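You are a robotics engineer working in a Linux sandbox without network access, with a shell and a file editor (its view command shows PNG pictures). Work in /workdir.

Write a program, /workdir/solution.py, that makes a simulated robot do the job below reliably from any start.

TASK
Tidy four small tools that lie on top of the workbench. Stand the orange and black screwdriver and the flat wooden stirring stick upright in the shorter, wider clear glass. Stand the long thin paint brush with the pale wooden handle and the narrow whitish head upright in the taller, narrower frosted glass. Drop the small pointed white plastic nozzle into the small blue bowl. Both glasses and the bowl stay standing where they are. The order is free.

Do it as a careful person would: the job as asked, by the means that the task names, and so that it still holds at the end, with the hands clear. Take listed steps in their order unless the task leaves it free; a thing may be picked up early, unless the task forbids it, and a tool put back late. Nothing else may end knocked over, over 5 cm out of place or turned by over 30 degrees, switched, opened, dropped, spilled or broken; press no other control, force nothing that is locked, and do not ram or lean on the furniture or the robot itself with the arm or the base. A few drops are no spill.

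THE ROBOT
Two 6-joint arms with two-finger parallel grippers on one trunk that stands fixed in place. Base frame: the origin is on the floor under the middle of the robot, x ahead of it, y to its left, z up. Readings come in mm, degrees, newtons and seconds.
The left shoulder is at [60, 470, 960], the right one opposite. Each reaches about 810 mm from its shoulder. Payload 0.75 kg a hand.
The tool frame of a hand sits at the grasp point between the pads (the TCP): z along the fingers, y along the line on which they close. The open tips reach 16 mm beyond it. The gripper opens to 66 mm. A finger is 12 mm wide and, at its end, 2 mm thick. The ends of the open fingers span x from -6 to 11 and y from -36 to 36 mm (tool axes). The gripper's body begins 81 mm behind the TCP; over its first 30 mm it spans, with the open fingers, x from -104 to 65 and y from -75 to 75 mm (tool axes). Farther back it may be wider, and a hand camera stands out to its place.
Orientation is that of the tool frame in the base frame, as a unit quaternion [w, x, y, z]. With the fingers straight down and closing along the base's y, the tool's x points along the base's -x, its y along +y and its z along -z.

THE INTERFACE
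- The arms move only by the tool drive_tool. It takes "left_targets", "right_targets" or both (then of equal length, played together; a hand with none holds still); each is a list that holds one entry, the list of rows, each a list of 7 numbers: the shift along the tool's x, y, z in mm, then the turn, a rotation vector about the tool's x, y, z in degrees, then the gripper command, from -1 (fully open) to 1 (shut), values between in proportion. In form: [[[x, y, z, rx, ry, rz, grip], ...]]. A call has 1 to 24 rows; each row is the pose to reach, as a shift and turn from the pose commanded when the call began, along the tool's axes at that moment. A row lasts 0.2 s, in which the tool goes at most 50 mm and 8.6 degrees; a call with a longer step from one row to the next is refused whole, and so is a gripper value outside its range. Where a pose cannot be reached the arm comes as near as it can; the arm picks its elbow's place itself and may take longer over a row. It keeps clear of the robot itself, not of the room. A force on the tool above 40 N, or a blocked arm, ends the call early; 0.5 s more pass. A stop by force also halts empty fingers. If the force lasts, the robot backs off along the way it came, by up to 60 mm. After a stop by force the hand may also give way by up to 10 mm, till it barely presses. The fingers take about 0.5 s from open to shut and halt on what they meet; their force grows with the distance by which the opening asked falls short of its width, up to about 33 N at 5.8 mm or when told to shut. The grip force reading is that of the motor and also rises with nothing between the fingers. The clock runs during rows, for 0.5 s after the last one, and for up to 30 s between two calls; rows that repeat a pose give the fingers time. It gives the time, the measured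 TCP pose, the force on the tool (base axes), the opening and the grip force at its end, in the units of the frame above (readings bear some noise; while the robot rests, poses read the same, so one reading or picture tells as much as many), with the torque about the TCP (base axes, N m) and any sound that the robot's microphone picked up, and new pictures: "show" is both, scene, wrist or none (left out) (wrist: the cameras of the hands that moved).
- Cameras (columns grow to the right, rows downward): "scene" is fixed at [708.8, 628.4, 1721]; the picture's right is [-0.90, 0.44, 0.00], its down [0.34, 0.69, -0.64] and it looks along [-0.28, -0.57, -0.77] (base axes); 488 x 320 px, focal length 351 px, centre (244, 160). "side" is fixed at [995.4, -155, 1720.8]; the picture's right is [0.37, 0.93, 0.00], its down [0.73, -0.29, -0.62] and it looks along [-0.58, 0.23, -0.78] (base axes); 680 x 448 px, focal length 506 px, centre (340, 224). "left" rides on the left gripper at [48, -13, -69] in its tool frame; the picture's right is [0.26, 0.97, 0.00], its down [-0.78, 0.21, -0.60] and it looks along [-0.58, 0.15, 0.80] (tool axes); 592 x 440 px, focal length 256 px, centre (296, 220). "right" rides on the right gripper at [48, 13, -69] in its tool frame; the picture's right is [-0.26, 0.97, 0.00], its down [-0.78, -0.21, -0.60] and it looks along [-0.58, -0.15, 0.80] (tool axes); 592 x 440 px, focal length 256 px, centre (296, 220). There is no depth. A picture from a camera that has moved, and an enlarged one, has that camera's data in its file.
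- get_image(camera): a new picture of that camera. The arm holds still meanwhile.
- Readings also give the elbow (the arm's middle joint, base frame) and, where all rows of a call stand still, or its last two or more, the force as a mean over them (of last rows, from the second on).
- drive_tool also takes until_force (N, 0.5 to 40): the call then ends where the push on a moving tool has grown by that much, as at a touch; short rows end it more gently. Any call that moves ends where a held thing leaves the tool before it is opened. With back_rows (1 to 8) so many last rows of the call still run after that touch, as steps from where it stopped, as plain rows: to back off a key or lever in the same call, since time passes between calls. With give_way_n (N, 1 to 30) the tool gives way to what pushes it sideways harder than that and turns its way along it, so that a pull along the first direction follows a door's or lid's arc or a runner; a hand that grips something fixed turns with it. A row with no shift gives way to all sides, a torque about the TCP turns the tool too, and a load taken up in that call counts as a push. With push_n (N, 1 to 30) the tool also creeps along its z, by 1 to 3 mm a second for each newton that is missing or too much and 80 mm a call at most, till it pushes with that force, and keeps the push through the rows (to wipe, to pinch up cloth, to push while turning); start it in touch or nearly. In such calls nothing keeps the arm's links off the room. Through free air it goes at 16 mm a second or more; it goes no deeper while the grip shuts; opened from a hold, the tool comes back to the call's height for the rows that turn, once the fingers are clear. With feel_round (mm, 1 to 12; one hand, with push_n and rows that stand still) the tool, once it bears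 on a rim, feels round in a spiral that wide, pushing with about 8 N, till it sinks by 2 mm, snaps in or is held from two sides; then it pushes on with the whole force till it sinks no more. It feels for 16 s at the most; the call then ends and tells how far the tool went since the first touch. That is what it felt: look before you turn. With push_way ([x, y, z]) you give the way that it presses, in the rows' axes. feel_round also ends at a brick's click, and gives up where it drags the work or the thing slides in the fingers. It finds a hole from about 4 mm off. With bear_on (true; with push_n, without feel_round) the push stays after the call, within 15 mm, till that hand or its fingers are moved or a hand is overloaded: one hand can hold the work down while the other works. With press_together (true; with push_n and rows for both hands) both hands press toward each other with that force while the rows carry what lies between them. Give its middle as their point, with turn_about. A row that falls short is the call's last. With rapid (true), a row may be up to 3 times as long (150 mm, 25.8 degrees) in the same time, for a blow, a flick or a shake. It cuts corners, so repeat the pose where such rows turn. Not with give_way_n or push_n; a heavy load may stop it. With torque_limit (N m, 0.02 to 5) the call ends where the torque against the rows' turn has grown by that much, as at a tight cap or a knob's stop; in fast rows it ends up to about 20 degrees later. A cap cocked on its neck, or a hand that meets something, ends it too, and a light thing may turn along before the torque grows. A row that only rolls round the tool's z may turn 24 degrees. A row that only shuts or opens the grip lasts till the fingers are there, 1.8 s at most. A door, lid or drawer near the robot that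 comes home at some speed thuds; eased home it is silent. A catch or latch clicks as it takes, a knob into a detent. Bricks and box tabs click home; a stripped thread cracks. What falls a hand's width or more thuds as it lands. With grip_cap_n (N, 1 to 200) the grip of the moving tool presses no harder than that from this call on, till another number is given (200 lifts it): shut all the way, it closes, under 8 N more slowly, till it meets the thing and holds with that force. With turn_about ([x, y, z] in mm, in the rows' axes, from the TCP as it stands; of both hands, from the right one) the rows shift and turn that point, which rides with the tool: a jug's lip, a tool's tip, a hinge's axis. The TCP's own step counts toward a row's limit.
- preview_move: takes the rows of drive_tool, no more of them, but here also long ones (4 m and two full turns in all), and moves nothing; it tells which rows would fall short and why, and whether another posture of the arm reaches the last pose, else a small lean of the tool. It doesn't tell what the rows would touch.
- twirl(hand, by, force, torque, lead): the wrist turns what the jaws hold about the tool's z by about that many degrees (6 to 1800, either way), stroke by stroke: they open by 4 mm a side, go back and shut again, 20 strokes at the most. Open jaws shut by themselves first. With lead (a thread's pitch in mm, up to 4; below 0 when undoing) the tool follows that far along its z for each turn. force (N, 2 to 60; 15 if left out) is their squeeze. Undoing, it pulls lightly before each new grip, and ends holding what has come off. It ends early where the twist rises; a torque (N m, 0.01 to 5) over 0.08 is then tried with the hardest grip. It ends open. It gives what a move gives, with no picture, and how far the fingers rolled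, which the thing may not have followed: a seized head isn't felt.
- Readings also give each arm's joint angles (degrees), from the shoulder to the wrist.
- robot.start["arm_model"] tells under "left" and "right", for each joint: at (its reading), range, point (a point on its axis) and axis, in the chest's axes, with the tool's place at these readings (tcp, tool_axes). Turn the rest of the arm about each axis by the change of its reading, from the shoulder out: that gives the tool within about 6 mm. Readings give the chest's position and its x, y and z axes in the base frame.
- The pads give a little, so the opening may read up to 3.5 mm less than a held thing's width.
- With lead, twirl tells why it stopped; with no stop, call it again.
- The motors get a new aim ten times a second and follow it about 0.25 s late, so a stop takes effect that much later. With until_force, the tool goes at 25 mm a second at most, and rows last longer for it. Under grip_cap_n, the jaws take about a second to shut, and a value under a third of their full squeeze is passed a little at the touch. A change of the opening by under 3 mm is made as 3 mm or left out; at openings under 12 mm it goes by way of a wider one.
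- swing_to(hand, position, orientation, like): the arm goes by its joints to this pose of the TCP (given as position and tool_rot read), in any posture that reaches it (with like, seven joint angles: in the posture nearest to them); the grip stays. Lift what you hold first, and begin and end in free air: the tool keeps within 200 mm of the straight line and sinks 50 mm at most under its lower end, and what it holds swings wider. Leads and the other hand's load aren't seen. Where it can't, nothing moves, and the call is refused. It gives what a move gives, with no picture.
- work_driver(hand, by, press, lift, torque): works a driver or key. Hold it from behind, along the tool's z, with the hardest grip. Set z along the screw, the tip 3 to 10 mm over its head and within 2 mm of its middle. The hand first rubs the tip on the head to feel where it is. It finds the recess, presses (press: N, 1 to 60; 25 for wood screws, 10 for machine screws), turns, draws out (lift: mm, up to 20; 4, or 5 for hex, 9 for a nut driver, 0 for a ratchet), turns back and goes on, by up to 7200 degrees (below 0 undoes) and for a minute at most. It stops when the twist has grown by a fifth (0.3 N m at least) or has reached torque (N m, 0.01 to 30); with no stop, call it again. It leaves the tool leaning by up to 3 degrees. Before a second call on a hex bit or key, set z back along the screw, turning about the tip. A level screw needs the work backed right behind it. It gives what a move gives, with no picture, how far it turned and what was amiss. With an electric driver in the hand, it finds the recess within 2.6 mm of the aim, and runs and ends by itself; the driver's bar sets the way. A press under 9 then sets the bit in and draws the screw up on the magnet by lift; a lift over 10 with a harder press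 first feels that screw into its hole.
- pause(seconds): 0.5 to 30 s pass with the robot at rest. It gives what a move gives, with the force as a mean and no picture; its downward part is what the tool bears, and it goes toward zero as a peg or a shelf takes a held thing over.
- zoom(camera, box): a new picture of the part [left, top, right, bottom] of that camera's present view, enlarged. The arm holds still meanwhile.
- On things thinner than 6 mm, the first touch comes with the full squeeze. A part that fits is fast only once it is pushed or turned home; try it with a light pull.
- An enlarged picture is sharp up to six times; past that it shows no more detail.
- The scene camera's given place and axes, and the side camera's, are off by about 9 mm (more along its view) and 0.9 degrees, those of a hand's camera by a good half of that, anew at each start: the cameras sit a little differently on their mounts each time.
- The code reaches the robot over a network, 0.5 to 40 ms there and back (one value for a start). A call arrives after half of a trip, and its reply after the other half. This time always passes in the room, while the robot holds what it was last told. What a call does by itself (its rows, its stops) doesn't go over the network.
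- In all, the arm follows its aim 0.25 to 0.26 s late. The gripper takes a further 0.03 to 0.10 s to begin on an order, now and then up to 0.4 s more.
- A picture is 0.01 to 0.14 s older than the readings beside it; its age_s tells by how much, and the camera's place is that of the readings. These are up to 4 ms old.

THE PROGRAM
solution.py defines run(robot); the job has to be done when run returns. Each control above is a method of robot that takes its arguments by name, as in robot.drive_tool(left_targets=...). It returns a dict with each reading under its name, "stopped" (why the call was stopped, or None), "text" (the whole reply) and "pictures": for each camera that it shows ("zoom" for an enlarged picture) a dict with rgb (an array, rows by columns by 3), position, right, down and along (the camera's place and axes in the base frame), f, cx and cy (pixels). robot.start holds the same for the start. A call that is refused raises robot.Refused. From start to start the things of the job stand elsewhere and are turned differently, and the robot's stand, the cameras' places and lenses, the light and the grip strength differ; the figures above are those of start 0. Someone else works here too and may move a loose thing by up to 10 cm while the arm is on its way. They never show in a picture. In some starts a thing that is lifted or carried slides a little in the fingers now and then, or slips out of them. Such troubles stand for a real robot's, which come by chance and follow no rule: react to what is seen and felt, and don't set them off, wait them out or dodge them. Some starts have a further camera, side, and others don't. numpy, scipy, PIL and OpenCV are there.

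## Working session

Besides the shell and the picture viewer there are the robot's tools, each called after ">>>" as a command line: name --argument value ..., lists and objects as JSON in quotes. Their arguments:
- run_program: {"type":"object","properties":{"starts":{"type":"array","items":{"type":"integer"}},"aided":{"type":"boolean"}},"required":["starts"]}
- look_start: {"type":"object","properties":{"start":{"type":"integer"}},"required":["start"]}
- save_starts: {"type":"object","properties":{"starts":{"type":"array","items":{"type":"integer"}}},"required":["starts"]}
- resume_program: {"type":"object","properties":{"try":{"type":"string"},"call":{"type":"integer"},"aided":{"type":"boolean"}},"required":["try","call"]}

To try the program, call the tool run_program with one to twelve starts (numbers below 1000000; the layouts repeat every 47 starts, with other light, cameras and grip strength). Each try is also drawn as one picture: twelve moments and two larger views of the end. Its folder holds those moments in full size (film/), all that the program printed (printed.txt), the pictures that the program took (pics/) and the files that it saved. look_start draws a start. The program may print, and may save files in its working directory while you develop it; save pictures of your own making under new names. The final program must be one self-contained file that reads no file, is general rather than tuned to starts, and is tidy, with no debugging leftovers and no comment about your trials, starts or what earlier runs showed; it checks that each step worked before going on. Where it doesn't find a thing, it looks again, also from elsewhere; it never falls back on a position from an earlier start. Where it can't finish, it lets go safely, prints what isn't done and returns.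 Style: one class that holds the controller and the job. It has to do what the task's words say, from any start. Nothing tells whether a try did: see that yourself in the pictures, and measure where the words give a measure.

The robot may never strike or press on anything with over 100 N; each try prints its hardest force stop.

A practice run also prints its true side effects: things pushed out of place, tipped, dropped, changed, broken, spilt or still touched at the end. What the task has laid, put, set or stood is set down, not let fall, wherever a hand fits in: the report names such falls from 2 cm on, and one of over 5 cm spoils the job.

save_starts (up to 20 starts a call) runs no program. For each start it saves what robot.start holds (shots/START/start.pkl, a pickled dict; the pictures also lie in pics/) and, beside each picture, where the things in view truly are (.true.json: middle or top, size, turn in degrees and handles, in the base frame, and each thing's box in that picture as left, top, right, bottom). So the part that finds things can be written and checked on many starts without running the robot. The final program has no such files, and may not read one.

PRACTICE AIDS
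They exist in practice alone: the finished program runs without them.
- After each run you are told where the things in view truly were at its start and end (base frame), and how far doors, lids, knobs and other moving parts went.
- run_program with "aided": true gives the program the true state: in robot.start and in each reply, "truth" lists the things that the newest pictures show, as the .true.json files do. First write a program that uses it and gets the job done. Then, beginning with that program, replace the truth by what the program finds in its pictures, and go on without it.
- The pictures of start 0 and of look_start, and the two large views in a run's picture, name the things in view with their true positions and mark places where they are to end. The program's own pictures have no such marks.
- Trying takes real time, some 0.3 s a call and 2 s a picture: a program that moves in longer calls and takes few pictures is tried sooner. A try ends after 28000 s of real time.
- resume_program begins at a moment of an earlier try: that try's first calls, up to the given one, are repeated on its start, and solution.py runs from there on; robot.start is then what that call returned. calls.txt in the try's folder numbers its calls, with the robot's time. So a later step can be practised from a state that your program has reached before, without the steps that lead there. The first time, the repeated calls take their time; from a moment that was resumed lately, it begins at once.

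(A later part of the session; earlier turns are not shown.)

```bash
cd /workdir/runs/010_start4; cut -c1-230 dev.log | grep -v 'settle\|align' | head -120
```

```text
[1 t3 c1]   travel right [ 250. -470. 1200.] q [  0.  -25.2  86.7   0.  118.5   0. ] free 61
[2 t6 c1]   travel left [ 250.  470. 1200.] q [  0.  -25.2  86.7   0.  118.5   0. ] free 65
[11 t8 c1]   travel left [ 249.4  406.9 1088.1] q [ 18.4 -35.6 116.6   0.   90.5  -0. ] free 65
[13 t9 c1]   travel left [ 340.8  335.2 1088.1] q [ 25.6 -14.5 100.6  -0.   85.3  -0. ] free 65
[15 t11 c1]   travel left [ 338.5  221.8 1088.1] q [41.7 -2.9 88.5 -0.  85.9  0. ] free 65
[17 t13 c1]   travel left [ 250.  470. 1200.] q [  0.  -25.2  86.7   0.  118.5   0. ] free 65
[18 t15 c1]   travel right [ 275.5 -331.5 1088.1] q [ 32.7 -24.9 109.4   0.   86.9   0. ] free 65
[20 t17 c1]   travel right [ 381.9 -241.  1088.1] q [35.4  1.4 83.5 -0.  86.7  0. ] free 65
[22 t19 c1]   travel right [ 360.7 -123.6 1088.1] q [49.1 14.6 65.7 -0.  91.1  0. ] free 65
[24 t22 c1]   travel right [ 250. -470. 1200.] q [  0.  -25.2  86.7   0.  118.5   0. ] free 65
[24 t22 c7] survey 8 879.3465167800193 ['side', 'scene'] [array([-2.1, -0.2, -3.5]), array([ 1.9,  3.3, -0.4])]
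[24 t22 c11] find bowl True   q0.84/s4.8 q0.80/s4.8 q0.83/s4.8 q0.82/s4.8 [ 737.5 -145.8  901.5] tilt 0 true [734.0, -149.0, 902.0] tilt 0 z [880.0, 924.0]
[24 t22 c15] find frosted glass True   q0.48/s4.5 q0.33/s4.9 q0.24/s3.1 q0.18/s3.2 q0.24/s4.2 [569.3 242.5 937. ] tilt 0 true [569.0, 239.0, 938.0] tilt 0 z [880.0, 995.0]
[24 t22 c19] find clear glass True   q0.56/s4.6 q0.24/s4.2 q0.24/s2.9 q0.22/s2.7 q0.33/s4.9 [638.4  15.1 928.5] tilt 0 true [636.0, 13.0, 929.0] tilt 0 z [880.0, 978.0]
[24 t22 c24] find brush True   q0.71/s4.3 q0.71/s4.3 q0.71/s4.3 q0.60/s4.0 [459.6 313.1 921.7] tilt 75 true [460.0, 310.0, 922.0] tilt 75 z [871.0, 973.0]
[24 t22 c26] find screwdriver True   q0.71/s4.4 q0.71/s4.4 q0.71/s4.4 q0.71/s4.4 [474.3 129.9 889.9] tilt 87 true [474.0, 127.0, 895.0] tilt 0 z [880.0, 911.0]
[24 t22 c29] find stick True   q0.75/s4.3 q0.46/s3.6 q0.42/s3.8 q0.41/s3.8 [476.7 -62.3 882.2] tilt 90 true [475.0, -63.0, 882.0] tilt 0 z [880.0, 885.0]
[24 t22 c30] find nozzle True   q0.86/s9.6 q0.60/s9.5 q0.47/s9.1 q0.49/s7.8 [ 565.  -114.1  887. ] tilt 94 true [562.0, -115.0, 887.0] tilt 1 z [879.0, 895.0]
[24 t22 c31] plan nozzle None
[24 t22 c31] plan stick ('right', np.float64(1.3), 'at', array([ 13.8,   0. , 167.4]), 'z', [-0.98, -0.0, -0.17], 'x', [0.2, 0.0, -1.0], False)
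[24 t22 c31] PICK stick
[26 t57 c31]   travel right [435.2 -60.4 982.1] q [  50.6   37.2   50.    -8.7   85.3 -129.9] free 65
[33 t60 c31]   has_moved clear glass False  q0.58/s1.4 [0.1 0.4 0.1] 3
[33 t60 c32]   has_moved stick False 1 q0.78/s2.0 [-0.2 -0.1  0.1] 3
[33 t60 c32]   has_moved nozzle False 2 q0.88/s2.9 [-0.2  0.1 -0.3] 3
[33 t60 c32]   has_moved screwdriver False 3 q0.69/s2.5 [0.7 0.5 0.9] 3
[39 t64 c32]   has_moved stick True 4 q-0.04/s1.9 [-4.8 -1.9  0.1] 3
[39 t64 c32] >>> the stick has been moved
[40 t66 c32]   grip left 66.0 -> 65.9 0.1 tcp [ 243.6  475.4 1203.1]
[41 t67 c32]   grip right 66.0 -> 65.9 0.1 tcp [445.  -62.8 930.3]
[44 t75 c32]   travel right [ 250. -470. 1200.] q [  0.  -25.2  86.7   0.  118.5   0. ] free 65
[53 t78 c33]   travel left [ 320.3  118.2 1084.7] q [ 63.2   8.9  77.  -21.7  86.1  74. ] free 65
[55 t81 c33]   travel right [ 332.9 -114.2 1077.9] q [ 58.8   4.9  83.6 -14.9  73.8  47.1] free 65
[56 t81 c34] find bowl True   q0.82/s2.9 q0.79/s2.9 q0.79/s2.9 q0.79/s2.9 [ 737.2 -146.5  901.3] tilt 0 true [734.0, -149.0, 902.0] tilt 0 z [880.0, 924.0]
[56 t81 c35] find frosted glass True   q0.51/s2.7 q0.10/s2.6 q0.09/s2.9 q0.11/s2.6 q0.24/s2.5 [569.4 242.7 937.2] tilt 0 true [569.0, 239.0, 938.0] tilt 0 z [880.0, 995.0]
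[56 t81 c36] find clear glass True   q0.55/s2.2 q0.10/s2.6 q0.13/s2.1 q0.08/s2.8 q0.37/s2.3 [638.5  15.4 928.4] tilt 0 true [636.0, 13.0, 929.0] tilt 0 z [880.0, 978.0]
[56 t81 c39] find brush True   q0.74/s3.0 q0.69/s3.1 q0.69/s3.1 q0.73/s3.0 [460.1 312.1 922.1] tilt 75 true [460.0, 309.0, 922.0] tilt 75 z [871.0, 973.0]
[56 t81 c40] find screwdriver True   q0.70/s3.6 q0.70/s3.6 q0.25/s3.2 q0.27/s3.2 [474.5 129.9 890.5] tilt 87 true [474.0, 127.0, 895.0] tilt 0 z [880.0, 911.0]
[56 t81 c41] find stick True   q0.62/s1.0 q0.38/s2.7 q0.33/s2.8 q0.32/s2.8 [ 780.6 -288.3  881.7] tilt 90 true [441.0, -1.0, 882.0] tilt 0 z [880.0, 885.0]
[56 t81 c42] find nozzle True   q0.90/s5.6 q0.56/s5.6 q0.50/s5.7 q0.89/s5.6 [ 564.9 -114.   886.6] tilt 92 true [562.0, -115.0, 887.0] tilt 1 z [879.0, 895.0]
[57 t93 c42]   travel right [ 250. -470. 1200.] q [  0.  -25.2  86.7   0.  118.5   0. ] free 65
[58 t96 c42]   travel left [ 250.  470. 1200.] q [  0.  -25.2  86.7   0.  118.5   0. ] free 65
[58 t96 c42] plan nozzle None
[58 t96 c42] plan stick None
[58 t96 c42] plan screwdriver ('left', np.float64(9.5), 'at', array([  7.3,   0. , 148. ]), 'z', [-1.0, -0.0, -0.0], 'x', [0.0, 0.0, 1.0], False)
[58 t96 c42] PICK screwdriver
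[59 t102 c42]   travel left [512.5 151.2 987.7] q [  36.5   47.1   30.    -3.8  102.7 -118.5] free 48
[64 t103 c43]   has_moved clear glass False  q0.57/s1.7 [-0.1 -0.5  0.3] 3
[64 t103 c43]   has_moved frosted glass False  q0.51/s1.6 [-0.1  0.5  0.3] 3
[64 t103 c43]   has_moved brush False 5 q0.66/s2.0 [-0.6  0.9  0.5] 3
[64 t103 c43]   has_moved screwdriver False 6 q0.63/s3.0 [1.1 0.  0.6] 3
[69 t107 c44]   has_moved screwdriver False 7 q0.66/s2.8 [-0.3 -0.1  0.7] 3
[70 t109 c44]   grip left 62 -> 61.9 0.0 tcp [514.2 149.2 936. ]
[72 t112 c44]   grip left 0 -> 31.7 32.9 tcp [514.9 149.6 901.4]
[75 t114 c44]   load False 8 q0.66/s1.5 foot moved [ 0.9  0.3 -0.5] turn [ 0.3 -1.3  0. ] foot-home [-258.9   67.2   97.5] mid [469.7 129.6 980.4] true [470.0, 127.0, 985.0] tilt 0 z [970.0, 1001.0] w31.7
[75 t114 c44] PUT
[76 t117 c44]   travel right [ 395.2 -105.3 1115.2] q [48.4 10.4 69.9 -2.6 73.9 18.8] free 65
[80 t117 c45]   has_moved clear glass False  q0.49/s2.2 [0.4 0.7 0.1] 3
[82 t125 c45]   travel left [ 627.4   49.  1152.8] q [ 46.6  39.9  50.3 -91.5  38.  -74.9] free 45
[89 t126 c46]   has_moved clear glass False  q0.51/s2.2 [-0.1 -0.4  0.3] 3
[89 t126 c46]   load False 9 q0.55/s2.7 foot moved [-1.8  2.5  3.5] turn [-2.2  2.  -0. ] foot-home [ -0.2  -4.6 138. ] mid [ 635.1   35.6 1117. ] true [629.0, 33.0, 1116.0] tilt 90 z [1012.0, 1219.0] w31.7
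[94 t129 c46]   has_moved clear glass False  q0.47/s2.2 [0.1 0.2 0.3] 3
[94 t129 c47]   load False 10 q0.52/s2.9 foot moved [ 0.4  1.1 -1.4] turn [-0.1  0.   0. ] foot-home [-2.1 -6.4 77.3] mid [ 637.1   36.8 1055.8] true [632.0, 34.0, 1055.0] tilt 89 z [952.0, 1158.0] w31.7
[99 t131 c47]   has_moved clear glass False  q0.45/s2.2 [-0.2 -0.1  0. ] 3
[99 t131 c47]   load False 11 q0.46/s2.8 foot moved [ 0.1  0.6 -2.1] turn [-0.2 -0.3  0. ] foot-home [-2.3 -4.2 25.7] mid [ 637.7   38.3 1004.4] true [632.0, 36.0, 1004.0] tilt 88 z [901.0, 1107.0] w31.7
[101 t135 c47]   grip left 62 -> 61.6 0.0 tcp [ 632.5   63.  1031.8]
[104 t144 c48]   travel left [ 250.  470. 1200.] q [  0.  -25.2  86.7   0.  118.5   0. ] free 49
[105 t146 c48]   grip left 66.0 -> 65.5 0.0 tcp [ 247.2  472.1 1198.5]
[106 t149 c48]   travel right [ 250. -470. 1200.] q [  0.  -25.2  86.7   0.  118.5   0. ] free 65
[115 t152 c48]   travel left [ 336.2  169.9 1099.2] q [ 55.5   3.9  79.7 -16.8  88.7  56.3] free 65
[117 t155 c49]   travel right [ 339.6  -90.9 1083.7] q [ 59.8  16.6  64.9 -14.8  90.   49.4] free 65
[118 t155 c50] find bowl True   q0.84/s2.8 q0.79/s2.8 q0.81/s2.8 q0.80/s2.8 [ 737.2 -146.5  901.4] tilt 0 true [734.0, -149.0, 902.0] tilt 0 z [880.0, 924.0]
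[118 t155 c51] find frosted glass True   q0.51/s2.6 q0.13/s2.1 q0.13/s2.1 q0.11/s2.1 q0.25/s2.5 [569.3 242.6 937.1] tilt 0 true [569.0, 239.0, 938.0] tilt 0 z [880.0, 995.0]
[118 t155 c51] find clear glass True   q0.54/s2.1 q0.12/s2.1 q0.06/s2.1 q0.08/s2.4 q0.35/s2.3 [638.5  15.3 928.5] tilt 0 true [636.0, 13.0, 929.0] tilt 0 z [880.0, 978.0]
[118 t155 c54] find brush True   q0.74/s3.2 q0.74/s3.2 q0.67/s3.0 q0.68/s3.0 [460.1 312.4 923.2] tilt 75 true [460.0, 309.0, 922.0] tilt 75 z [871.0, 973.0]
[118 t155 c55] find screwdriver True done 12 q0.53/s2.8 q0.54/s2.8 q0.46/s2.8 q0.18/s2.5 [619.4  38.9 980.7] tilt 34 true [619.0, 40.0, 980.0] tilt 98 z [883.0, 1076.0]
[118 t155 c57] find stick True   q0.61/s1.3 q0.62/s1.3 q0.36/s2.5 q0.31/s2.5 [ 752.9 -288.5  881.8] tilt 90 true [441.0, -1.0, 882.0] tilt 0 z [880.0, 885.0]
[118 t155 c57] find nozzle True   q0.89/s5.5 q0.59/s5.3 q0.52/s5.3 q0.86/s5.5 [ 564.8 -114.2  886.8] tilt 92 true [562.0, -115.0, 887.0] tilt 1 z [879.0, 895.0]
[119 t167 c57]   travel right [ 250. -470. 1200.] q [  0.  -25.2  86.7   0.  118.5   0. ] free 65
[120 t170 c57]   travel left [ 250.  470. 1200.] q [  0.  -25.2  86.7   0.  118.5   0. ] free 65
[120 t170 c57] plan nozzle None
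[120 t170 c57] plan stick ('right', np.float64(20.7), 'at', array([ 14.8,   0. , 220.4]), 'z', [-0.94, -0.0, -0.34], 'x', [-0.3, 0.0, 0.9], False)
[120 t170 c59] plan brush ('left', np.float64(3.9), 'at', array([  0.,   0., 142.]), 'z', [-0.94, -0.0, -0.34], 'x', [0.3, 0.0, -0.9], False)
[120 t170 c59] PICK brush
[121 t175 c59]   travel left [ 461.8  318.8 1011. ] q [ 18.7  11.   85.4   4.1  79.2 107.5] free 65
[126 t176 c60]   has_moved brush False 13 q0.72/s2.5 [-0.6  0.7 -0.2] 3
[126 t176 c60]   has_moved frosted glass False  q0.55/s1.6 [0.1 0.  0.2] 3
[132 t180 c60]   has_moved brush False 14 q0.67/s2.3 [-0.3  0.2 -0. ] 3
[133 t182 c60]   grip left 44 -> 44.6 0.0 tcp [458.6 315.  957.8]
[135 t185 c60]   grip left 0 -> 15.1 33.2 tcp [458.8 311.8 922.3]
[138 t187 c60]   load False 15 q0.62/s1.5 foot moved [-1.   3.4  0.1] turn [ 1.5 -0.3 -0. ] foot-home [-103.8  -59.    91.4] mid [ 458.5  321.2 1007.9] true [459.0, 317.0, 1009.0] tilt 74 z [956.0, 1061.0] w15.1
[138 t187 c60] PUT
[139 t191 c61]   travel right [ 317.3  -88.7 1212. ] q [57.1 12.3 46.8 -2.6 97.1 -9.1] free 65
[143 t191 c61]   has_moved frosted glass False  q0.47/s2.4 [ 0.5 -1.4  0.2] 3
[144 t197 c61]   travel left [ 562.4  246.3 1171.6] q [ 42.1  16.4  72.4 -68.5  66.5  81.2] free 42
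[151 t198 c62]   has_moved frosted glass False  q0.47/s2.4 [-0.2  1.2  0.3] 3
[151 t198 c62]   load False 16 q0.56/s2.7 foot moved [ 1.3 -0.2  2.8] turn [-0.4  0.6 -0. ] foot-home [  1.6  -3.8 156.1] mid [ 562.5  244.  1178.5] true [562.0, 240.0, 1177.0] tilt 4 z [1033.0, 1320.0] w15.1
[157 t201 c63]   has_moved frosted glass False  q0.46/s2.4 [ 0.1 -0.   0.4] 3
[157 t201 c63]   load False 17 q0.54/s2.6 foot moved [-0.3  1.8 -0.3] turn [ 0.1  0.  -0. ] foot-home [ 4.2 -4.4 87.2] mid [ 565.7  244.8 1110.1] true [565.0, 241.0, 1109.0] tilt 4 z [966.0, 1252.0] w15.1
[163 t203 c63]   has_moved frosted glass False  q0.44/s2.3 [-0.2  0.1  0.1] 3
[163 t203 c65]   load False 18 q0.49/s2.6 q0.49/s2.6 q0.49/s2.6 foot moved [ 0.5  0.8 -2.4] turn [-0.2 -0.2 -0. ] foot-home [ 2.7 -4.1 23.9] mid [ 564.6  245.2 1046.9] true [564.0, 242.0, 1047.0] tilt 4 z [904.0, 1191.0] w15.1
[165 t208 c65]   grip left 44 -> 44.3 0.1 tcp [ 564.  249. 1030.]
[167 t214 c65]   travel left [ 250.  470. 1200.] q [  0.  -25.2  86.7   0.  118.5   0. ] free 42
[168 t215 c65]   grip left 66.0 -> 65.9 0.1 tcp [ 253.   474.9 1198.7]
[169 t219 c65]   travel right [ 250. -470. 1200.] q [  0.  -25.2  86.7   0.  118.5   0. ] free 65
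[178 t222 c65]   travel left [ 322.   117.3 1077.2] q [ 62.3  15.2  68.8 -19.9  95.7  68.5] free 65
[180 t225 c65]   travel right [ 345.3 -130.  1121.8] q [51.5 10.3 65.7 -3.3 92.3 36.6] free 65
[181 t225 c66] find bowl True   q0.84/s2.8 q0.81/s2.8 q0.80/s2.8 q0.80/s2.8 [ 737.2 -146.6  901.4] tilt 0 true [734.0, -149.0, 902.0] tilt 0 z [880.0, 924.0]
[181 t225 c67] find frosted glass True   q0.54/s2.5 q0.20/s1.9 q0.19/s2.2 q0.15/s2.3 q0.27/s2.4 [569.4 242.6 937.1] tilt 0 true [569.0, 239.0, 938.0] tilt 0 z [880.0, 995.0]
[181 t225 c68] find clear glass True   q0.58/s2.1 q0.15/s2.1 q0.07/s1.9 q0.08/s1.9 q0.32/s2.3 [638.7  15.5 928.5] tilt 0 true [636.0, 13.0, 929.0] tilt 0 z [880.0, 978.0]
[181 t225 c70] find brush True done 19 q0.46/s2.8 q0.46/s2.8 q0.21/s2.8 q0.46/s2.8 [ 554.8  255.3 1026.9] tilt 10 true [554.0, 252.0, 1027.0] tilt 10 z [884.0, 1170.0]
[181 t225 c71] find screwdriver True done 20 q0.54/s3.0 q0.56/s3.0 q0.53/s3.0 q0.28/s2.8 [619.5  38.9 980.4] tilt 34 true [619.0, 40.0, 980.0] tilt 98 z [883.0, 1076.0]
[181 t225 c72] find stick True   q0.58/s1.2 q0.58/s1.2 q0.37/s2.8 q0.49/s1.5 [ 752.5 -288.5  881.7] tilt 90 true [441.0, -1.0, 882.0] tilt 0 z [880.0, 885.0]
[181 t225 c73] find nozzle True   q0.88/s5.0 q0.60/s4.9 q0.84/s5.0 q0.52/s4.8 [ 564.3 -114.5  887. ] tilt 91 true [562.0, -115.0, 887.0] tilt 1 z [879.0, 895.0]
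[182 t235 c73]   travel right [ 250. -470. 1200.] q [  0.  -25.2  86.7   0.  118.5   0. ] free 65
[183 t238 c73]   travel left [ 250.  470. 1200.] q [  0.  -25.2  86.7   0.  118.5   0. ] free 65
[183 t238 c73] plan nozzle None
[183 t238 c73] plan stick ('right', np.float64(20.9), 'at', array([ 14.8,   0. , 220.4]), 'z', [-0.94, -0.0, -0.34], 'x', [-0.3, 0.0, 0.9], False)
[183 t238 c73] PICK stick
[184 t242 c73]   travel right [ 643.6 -292.5  978.1] q [19.3 44.7 38.4 -7.3 79.9 18.6] free 65
```

View /workdir/runs/010_start4/film.png

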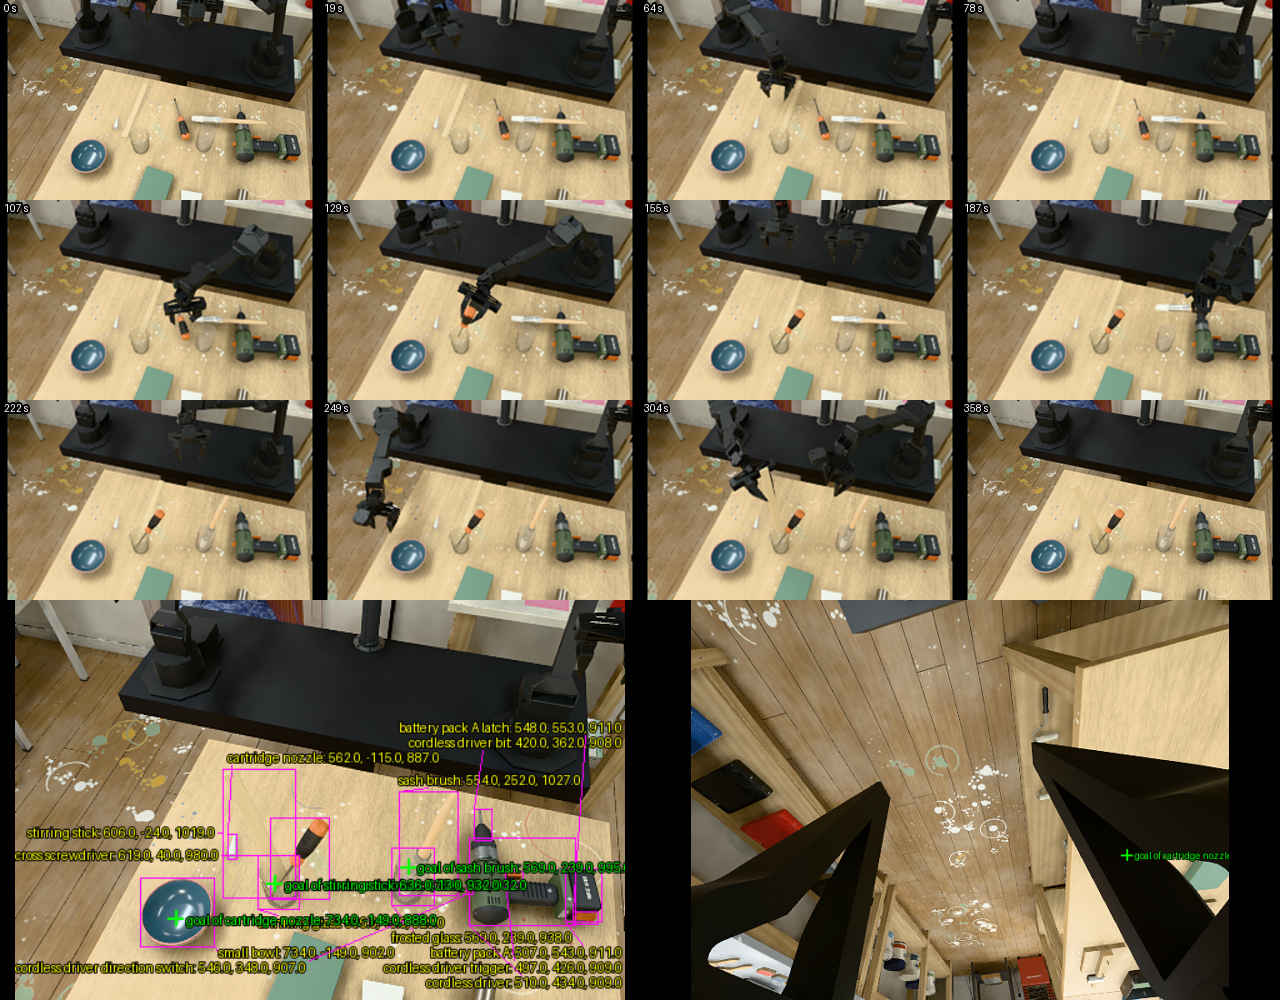

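```bash
cd /workdir/dev; cat build.sh; wc -l src/*.py; cat src/10_geometry.py src/20_cameras.py
```

```text
#!/bin/sh
# usage: build.sh [final|noside]
cd /workdir/dev
cat src/*.py > ../solution.py
if [ "$1" != final ]; then cat devtail.py >> ../solution.py; fi
if [ "$1" = noside ]; then sed -i 's/NOSIDE=False/NOSIDE=True/' ../solution.py; fi
python -c "import ast;ast.parse(open('../solution.py').read())"; wc -l ../solution.py
  168 src/10_geometry.py
  235 src/20_cameras.py
  310 src/30_things.py
  140 src/40_planning.py
  562 src/50_control.py
 1415 total
import cv2
import numpy as np
from contextlib import suppress
from itertools import product
from types import SimpleNamespace as Record
from scipy.optimize import least_squares
from scipy.spatial import cKDTree
from scipy.spatial.transform import Rotation

UP = np.array([0.0, 0.0, 1.0])
HANDS = ("left", "right")
BENCH_HEIGHT = 880.0  # nominal; refined from the pictures
FULL_OPENING = 66.0
TIP_REACH = 16.0  # of the fingertips beyond the grasp point
JOINTS = [0, 1, 3, 4, 5, 6]  # the third of the seven listed joints does not move
POINTING_AHEAD = np.array([[0.0, 0.0, 1.0], [0.0, 1.0, 0.0], [-1.0, 0.0, 0.0]])


# ---------------------------------------------------------------- poses and arms

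def norm(v):
    return np.linalg.norm(v, axis=-1)


def unit(v):
    v = np.asarray(v, float)
    return v / (norm(v)[..., None] + 1e-12)


def heading(degrees):
    """Level unit vectors at these angles from the base's x."""
    a = np.radians(degrees)
    return np.stack([np.cos(a), np.sin(a), np.zeros_like(a)], -1)


def ring(centre, radius):
    return centre + radius * heading(np.arange(0.0, 360, 90))


def turn(vector):
    """Rotation matrices of rotation vectors in degrees."""
    return Rotation.from_rotvec(vector, degrees=True).as_matrix()


def turn_of(matrix):
    return Rotation.from_matrix(matrix).as_rotvec(degrees=True)


def pose(rotation, position):
    """4 x 4 poses; both arguments may carry leading dimensions."""
    rotation, position = np.asarray(rotation, float), np.asarray(position, float)
    result = np.zeros(np.broadcast_shapes(rotation.shape[:-2], position.shape[:-1]) + (4, 4))
    result[..., :3, :3], result[..., :3, 3], result[..., 3, 3] = rotation, position, 1
    return result


def shifted(frame, shift):
    return pose(frame[..., :3, :3], frame[..., :3, 3] + shift)


def backed(tool, distance):
    """Tool poses drawn back along the fingers."""
    return shifted(tool, -np.asarray(distance)[..., None] * tool[..., :3, 2])


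def placed(frame, points):
    """Points (n, 3) given in a frame, or in each of many, in the base frame."""
    return points @ np.swapaxes(frame[..., :3, :3], -1, -2) + frame[..., None, :3, 3]


def axes(z, x):
    """Rotation whose z axis is z and whose x axis is as near to x as can be."""
    z, x = np.broadcast_arrays(unit(z), x)
    y = unit(np.cross(z, x))
    return np.stack([np.cross(y, z), y, z], -1)


def gap(a, b):
    """Distance and angle between two poses."""
    return norm(b[:3, 3] - a[:3, 3]), norm(turn_of(a[:3, :3].T @ b[:3, :3]))


def between(a, b, fractions):
    """Poses on the straight way from a to b."""
    fractions = np.asarray(fractions, float)[:, None]
    rotation = a[:3, :3] @ turn(fractions * turn_of(a[:3, :3].T @ b[:3, :3]))
    return pose(rotation, a[:3, 3] + fractions * (b[:3, 3] - a[:3, 3]))


def other_hand(hand):
    return HANDS[hand == HANDS[0]]


def arm_from_model(model, chest):
    point, at = np.array(model["point"]) + chest, np.array(model["at"])
    upper, sign = point[3] - point[1], np.sign(model["axis"][0][2])
    return Record(shoulder=point[1], upper=norm(upper), fore=norm(point[5] - point[3]),
                  hand=norm(np.array(model["tcp"]) + chest - point[5]),
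                  rise=np.degrees(np.arctan2(upper[2], upper @ heading(sign * at[0]))) + at[1],
                  sign=sign, range=np.array(model["range"])[JOINTS])


def forearm_axes(arm, q):
    angles = np.stack([arm.sign * q[..., 0], q[..., 1] + q[..., 2] - 90], -1)
    matrix = Rotation.from_euler("ZY", angles.reshape(-1, 2), degrees=True).as_matrix()
    return matrix.reshape(q.shape[:-1] + (3, 3))


def forward(arm, q):
    """Tool pose, elbow and wrist at the joint angles q (..., 6)."""
    rise = np.radians(arm.rise - q[..., 1:2])
    elbow = arm.shoulder + arm.upper * (heading(arm.sign * q[..., 0]) * np.cos(rise) + UP * np.sin(rise))
    forearm = forearm_axes(arm, q)
    wrist = elbow + arm.fore * forearm[..., 0]
    angles = (q[..., 3:] * [arm.sign, 1, arm.sign]).reshape(-1, 3)
    bend = Rotation.from_euler("XYX", angles, degrees=True).as_matrix().reshape(forearm.shape)
    rotation = forearm @ bend @ POINTING_AHEAD
    return pose(rotation, wrist + arm.hand * rotation[..., 2]), elbow, wrist


def inverse(arm, tool):
    """Joint angles (elbow up, wrist bent forward) for tool poses; NaN where the arm is too short."""
    wrist = tool[..., :3, 3] - arm.hand * tool[..., :3, 2] - arm.shoulder
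    reach = norm(wrist)
    with np.errstate(invalid="ignore"):
        above = np.degrees(np.arccos((reach ** 2 + arm.upper ** 2 - arm.fore ** 2) / (2 * reach * arm.upper)))
        below = np.degrees(np.arccos((reach ** 2 + arm.fore ** 2 - arm.upper ** 2) / (2 * reach * arm.fore)))
    slope = np.degrees(np.arcsin(wrist[..., 2] / reach))
    q = np.zeros(reach.shape + (6,))
    q[..., 0] = arm.sign * np.degrees(np.arctan2(wrist[..., 1], wrist[..., 0]))
    q[..., 1] = arm.rise - slope - above
    q[..., 2] = 90 - q[..., 1] - slope + below
    m = np.swapaxes(forearm_axes(arm, np.nan_to_num(q)), -1, -2) @ tool[..., :3, :3] @ POINTING_AHEAD.T
    q[..., 3] = arm.sign * np.degrees(np.arctan2(m[..., 1, 0], -m[..., 2, 0]))
    q[..., 4] = np.degrees(np.arccos(np.clip(m[..., 0, 0], -1, 1)))
    q[..., 5] = arm.sign * np.degrees(np.arctan2(m[..., 0, 1], m[..., 0, 2]))
    return q


def joint_room(arm, q):
    """Degrees left to the nearest joint limit, a straight wrist or (two millimetres for one) a stretched arm."""
    to_limit = np.minimum(q - arm.range[:, 0], arm.range[:, 1] - q).min(-1)
    bend = np.radians(np.maximum(q[..., 2] - 90 + arm.rise, 0))
    to_stretched = ((arm.upper + arm.fore) * (1 - np.cos(bend / 2)) - 3) / 2
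    return np.nan_to_num(np.min([to_limit, to_stretched, q[..., 4] - 10], 0), nan=-90)


def friction_lead(arm, q, way):
    """How far (degrees) a command must run ahead of each joint that last moved the given way."""
    load = np.clip(norm((forward(arm, q)[2] - arm.shoulder)[..., :2]) - 330, -50, 280)[..., None]
    band = np.array([0.15, 0.7, 0.4, 0.15, 0.3, 0.15]) + load * np.array([0, 0.0025, 0, 0, 0, 0])
    sag = np.array([0, 0.2, 0, 0, 0.2, 0]) + load * np.array([0, 0.006, 0, 0, 0, 0])
    return way * band - sag


def eased(waypoints, arm, speed):
    """Rows of joint angles through the waypoints, starting and ending gently."""
    dense = np.concatenate([np.linspace(a, b, 12, endpoint=False) for a, b in zip(waypoints, waypoints[1:])]
                           + [waypoints[-1:]])
    tools = forward(arm, dense)[0]
    turns = norm(turn_of(np.swapaxes(tools[:-1, :3, :3], 1, 2) @ tools[1:, :3, :3]))
    steps = np.max([norm(np.diff(tools[:, :3, 3], axis=0)) / speed, turns * 5.5 / speed,
                    np.abs(np.diff(dense, axis=0)).max(1) * 4 / speed], 0)
    covered = np.concatenate([[0], np.cumsum(steps + 1e-6)])
    pace = np.ones(int(covered[-1]) + 1 + 2 * (covered[-1] > 1))
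    pace[[0, -1]] = 0.4
    marks = np.cumsum(pace) / pace.sum() * covered[-1]
    return np.stack([np.interp(marks, covered, column) for column in dense.T], -1)


# ---------------------------------------------------------------- cameras, aligned on the bench's grain

MAP_CORNER, MAP_SHAPE = np.array([150.0, -400.0]), (800, 1050)  # top view of the bench, 1 mm a pixel
PATCH = 40


def view_of(name, picture, frame=None):
    """A picture with its camera's pose (columns: right, down, along): as the robot gives it, and as believed."""
    rotation = Rotation.from_matrix(np.column_stack([picture["right"], picture["down"], picture["along"]]))
    given = pose(rotation.as_matrix(), picture["position"])
    view = Record(name=name, rgb=np.asarray(picture["rgb"]), given=given, frame=given if frame is None else frame,
                  f=picture["f"], centre=np.array([picture["cx"], picture["cy"]]) - 0.5, cache={})
    view.wood = wood_colour(view)
    return view


def project(view, points, frame=None):
    """Pixels and depths of points in the base frame."""
    frame = view.frame if frame is None else frame
    local = (points - frame[:3, 3]) @ frame[:3, :3]
    return local[..., :2] / np.maximum(local[..., 2:], 1) * view.f + view.centre, local[..., 2]


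def on_level(view, pixels, height, frame=None):
    """Where the rays of these pixels meet a level plane."""
    frame = view.frame if frame is None else frame
    local = np.concatenate([(pixels - view.centre) / view.f, np.ones(pixels.shape[:-1] + (1,))], -1)
    ray = local @ frame[:3, :3].T
    return frame[:3, 3] + ray * (height - frame[2, 3]) / np.minimum(ray[..., 2:], -1e-3)


def inside(view, pixels, margin=0):
    rows, columns = view.rgb.shape[:2]
    return np.all((pixels >= margin) & (pixels <= np.array([columns, rows]) - 1 - margin), -1)


def lookup(image, pixels):
    """Interpolated image values at pixels (..., 2); zero outside the picture."""
    flat = pixels.reshape(-1, 2).astype(np.float32)
    padded = np.concatenate([flat, np.zeros((1024 - len(flat) % 1024, 2), np.float32)]).reshape(-1, 1024, 2)
    values = cv2.remap(image, padded, None, cv2.INTER_LINEAR)
    return values.reshape((-1,) + image.shape[2:])[:len(flat)].reshape(pixels.shape[:-1] + image.shape[2:])


def blur(image, sigma):
    return cv2.GaussianBlur(image, (0, 0), sigma)


def map_points(cells, height):
    """Base-frame points of map cells (row, column)."""
    cells = np.asarray(cells, float)
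    return np.concatenate([cells + MAP_CORNER, np.full(cells.shape[:-1] + (1,), height)], -1)


def shades(rgb):
    """Logarithmic lightness, yellowness and redness."""
    r, g, b = np.moveaxis(np.log(np.asarray(rgb, np.float32) + 8), -1, 0)
    return np.stack([(r + g + b) / 3, (r + g) / 2 - b, r - g], -1)


def wood_colour(view):
    """The bench's shade in this picture: the commonest light, yellowish one where the bench may be."""
    cells = np.mgrid[150:MAP_SHAPE[0]:8, 150:MAP_SHAPE[1] - 100:8].reshape(2, -1).T
    pixels, depth = project(view, map_points(cells, BENCH_HEIGHT))
    seen = shades(lookup(view.rgb, pixels[inside(view, pixels) & (depth > 20)]))
    seen = seen[(seen[:, 0] > 4.5) & (seen[:, 1] > 0.15) & (seen[:, 1] < 0.8) & (seen[:, 2] > 0.02)]
    if len(seen) < 20:
        return np.array([5.2, 0.4, 0.16], np.float32)
    return np.median(seen[seen[:, 0] >= np.percentile(seen[:, 0], 30)], 0)


def top_view(view, height):
    """The bench's fine grain and paint spots from above, with a weight that is zero where hidden."""
    if "grain" not in view.cache:
        off = shades(blur(view.rgb, 0.8)) - view.wood
        bench = (off[..., 0] > -0.45) & (off[..., 1] < 0.25) & (np.abs(off[..., 2] - 0.3 * off[..., 1]) < 0.1)
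        light = np.log(view.rgb[..., 1].astype(np.float32) + view.rgb[..., 2] + 10)
        view.cache["grain"] = light, cv2.erode(bench.astype(np.float32), np.ones((5, 5)))
    to_camera = np.linalg.inv(view.frame)[:3] @ np.array(
        [[0, 1, MAP_CORNER[0]], [1, 0, MAP_CORNER[1]], [0, 0, height], [0, 0, 1]])
    lens = np.array([[view.f, 0, view.centre[0]], [0, view.f, view.centre[1]], [0, 0, 1]])
    light, bench = (cv2.warpPerspective(image, lens @ to_camera, MAP_SHAPE[::-1],
                                        flags=cv2.INTER_LINEAR | cv2.WARP_INVERSE_MAP)
                    for image in view.cache["grain"])
    rows, columns = np.ogrid[:MAP_SHAPE[0], :MAP_SHAPE[1]]
    depth = (to_camera[2, 0] * columns + to_camera[2, 1] * rows + to_camera[2, 2]).astype(np.float32)
    pixel_area = depth * depth * depth / np.float32(view.f ** 2 * (view.frame[2, 3] - height))
    bench = ((bench > 0.99) & (depth > 20) & (pixel_area < 9)).astype(np.float32)
    fine, coarse = (blur(light * bench, s) / (blur(bench, s) + 1e-4) for s in (0.9, 4))
    return np.clip(fine - coarse, -0.07, 0.07) * bench, bench / (1 + pixel_area * pixel_area)


def match_patches(top, reference, radius, most=220):
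    """Cells of a top view, and the cells of the reference where the same grain lies."""
    (grain, weight), (known, known_weight) = top, reference
    half = PATCH // 2
    filled = cv2.blur((weight > 0).astype(np.float32), (PATCH, PATCH))
    stride = int(np.clip(np.sqrt(np.sum((filled > 0.7) & (known_weight > 0)) / most), 8, 40))
    edge = half + radius
    cells = np.mgrid[edge:MAP_SHAPE[0] - edge:stride, edge:MAP_SHAPE[1] - edge:stride].reshape(2, -1).T
    pairs = []
    for row, column in cells[(filled[tuple(cells.T)] > 0.7) & (known_weight[tuple(cells.T)] > 0)]:
        patch = grain[row - half:row + half + 1, column - half:column + half + 1]
        window = known[row - edge:row + edge + 1, column - edge:column + edge + 1]
        score = cv2.matchTemplate(window, patch, cv2.TM_CCORR_NORMED)
        i, j = np.unravel_index(np.argmax(score), score.shape)
        if score[i, j] > 0.3 and 0 < min(i, j) and max(i, j) < 2 * radius:
            s = score[i - 1:i + 2, j - 1:j + 2]
            slope = np.array([s[2, 1] - s[0, 1], s[1, 2] - s[1, 0]]) / 2
            bend = np.array([s[2, 1] + s[0, 1], s[1, 2] + s[1, 0]]) - 2 * s[1, 1]
            if bend.max() < -0.012:
                pairs.append([row, column, *(np.array([row + i, column + j]) - radius - slope / bend)])
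    pairs = np.array(pairs, float).reshape(-1, 4)
    return pairs[:, :2], pairs[:, 2:]


def agreeing(cells, others, tolerance):
    """Marks the matches that one view of a plane explains."""
    if len(cells) < 8:
        return np.zeros(len(cells), bool)
    warp, marks = cv2.findHomography(cells, others, cv2.RANSAC, tolerance, maxIters=20000, confidence=0.999)
    return np.zeros(len(cells), bool) if warp is None else marks.ravel() > 0


def nudged(frame, change):
    """A pose turned about its own origin (degrees) and shifted (mm), in base axes."""
    return pose(turn(change[:3]) @ frame[:3, :3], frame[:3, 3] + change[3:6])


def softened(errors):
    """Residuals whose squares grow only logarithmically."""
    return np.sign(errors) * np.sqrt(np.log1p(errors ** 2))


def align(view, bench_map, height):
    """Corrects the view's pose so that its grain falls on the map; returns the number of matches."""
    start, best = view.frame, (0, view.frame)
    retries = [sign * axis for axis in np.eye(3) * 4 for sign in (1, -1)]
    for radius, change in [(14, np.zeros(3)), (55, np.zeros(3))] + [(35, turned) for turned in retries]:
        view.frame = pose(turn(change) @ start[:3, :3], start[:3, 3])
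        for reach, tolerance in ((radius, 2.5), (9, 1.5), (4, 1.0)):
            cells, others = match_patches(top_view(view, height), bench_map, reach)
            good = agreeing(cells, others, tolerance)
            if good.sum() < 10:
                break
            pixels, depth = project(view, map_points(cells[good], height))
            targets, noise = map_points(others[good], height), 0.5 + 0.4 * view.f / depth[:, None]

            def misfit(x):
                errors = (project(view, targets, nudged(start, x))[0] - pixels) / noise
                return np.concatenate([softened(errors).ravel(), x[:3] / 3, x[3:] / 6])

            guess = np.concatenate([turn_of(view.frame[:3, :3] @ start[:3, :3].T), (view.frame - start)[:3, 3]])
            view.frame = nudged(start, least_squares(misfit, guess, method="lm").x)
        else:
            shift, angle = gap(view.given, view.frame)
            if shift < 60 and angle < 12 and good.sum() > best[0]:
                best = good.sum(), view.frame
            if best[0] >= 35 and good.mean() > 0.55:
                break
    view.frame = best[1]
    return best[0]


def merge(tops):
    total = sum(weight for _, weight in tops)
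    return sum(grain * weight for grain, weight in tops) / (total + 1e-6), total


def adjust(views, height):
    """Fits the poses of all views, and the bench's height, to each other and to the given poses."""
    tops, links = [top_view(view, height) for view in views], []
    for i, first in enumerate(views):
        for j, second in enumerate(views[:i]):
            cells, others = match_patches(tops[i], tops[j], 8, most=90)
            good = agreeing(cells, others, 1.2)
            if good.sum() >= 12:
                pixels, depth = project(second, map_points(others[good], height))
                links.append((i, j, project(first, map_points(cells[good], height))[0], pixels,
                              0.5 + 0.6 * second.f / depth[:, None]))
    doubt = np.array([[2.5] * 3 + [6.0] * 3 if view.name in HANDS else [0.55] * 3 + [6.0] * 3 for view in views])

    def misfit(x):
        changes = x[:-1].reshape(-1, 6)
        frames = [nudged(view.given, change) for view, change in zip(views, changes)]
        parts = [(changes / doubt).ravel(), [(x[-1] - BENCH_HEIGHT) / 3]]
        for i, j, pixels, others, noise in links:
            seen = project(views[j], on_level(views[i], pixels, x[-1], frames[i]), frames[j])[0]
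            parts.append(softened((seen - others) / noise).ravel())
        return np.concatenate(parts)

    guess = [[*turn_of(v.frame[:3, :3] @ v.given[:3, :3].T), *(v.frame - v.given)[:3, 3]] for v in views]
    x = least_squares(misfit, np.append(guess, height), method="lm", max_nfev=1500).x
    for view, change in zip(views, x[:-1].reshape(-1, 6)):
        view.frame = nudged(view.given, change)
    return x[-1]


def stitch(tiles):
    """One view from enlarged pictures that a camera took at the same enlargement."""
    centre = np.max([tile.centre for tile in tiles], 0)
    corners = [np.round(centre - tile.centre).astype(int) for tile in tiles]
    rows, columns = tiles[0].rgb.shape[:2]
    right, bottom = np.max(corners, 0)
    rgb = np.zeros((bottom + rows, right + columns, 3), np.uint8)
    darkest = min(tiles, key=lambda tile: tile.wood[0])
    for tile, (left, top) in zip(tiles, corners):  # each has its own exposure
        rgb[top:top + rows, left:left + columns] = tile.rgb * np.exp(darkest.wood[0] - tile.wood[0])
    return Record(**{**vars(darkest), "rgb": rgb, "centre": centre, "cache": {}})


def measured_mount(views, mount):
    """A hand camera's pose in the tool frame, from where its views show the open fingertips."""
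    light = np.max([view.rgb[..., 1] / np.exp(view.wood[0]) for view in views], 0)
    _, labels, patches, _ = cv2.connectedComponentsWithStats((light < 0.55).astype(np.uint8))
    pixels = np.argwhere((labels > 0) & (patches[labels, cv2.CC_STAT_AREA] > 5000))[:, ::-1]
    fingers = []
    for side in (1, -1):
        corners = np.array([[x, side * y, TIP_REACH] for x in (-6, 6) for y in (33, 35)])
        tip, root = project(views[0], np.array([corners.mean(0), [0, side * 36, -15]]), mount)[0]
        ways = heading(np.degrees(np.arctan2(*(tip - root)[::-1])) + np.arange(-40, 41, 10))[:, :2].T
        near = pixels[norm(pixels - tip) < 70]
        if len(near) == 0:
            return None
        fingers.append((corners, ways, (near @ ways).max(0) + 0.5))

    def misfit(shift):
        reaches = [(project(views[0], corners, shifted(mount, shift))[0] @ ways).max(0) - seen
                   for corners, ways, seen in fingers]
        return np.concatenate([*reaches, shift / 6])

    fit = least_squares(misfit, np.zeros(3))
    return shifted(mount, fit.x) if np.abs(fit.fun).max() < 4 else None
```

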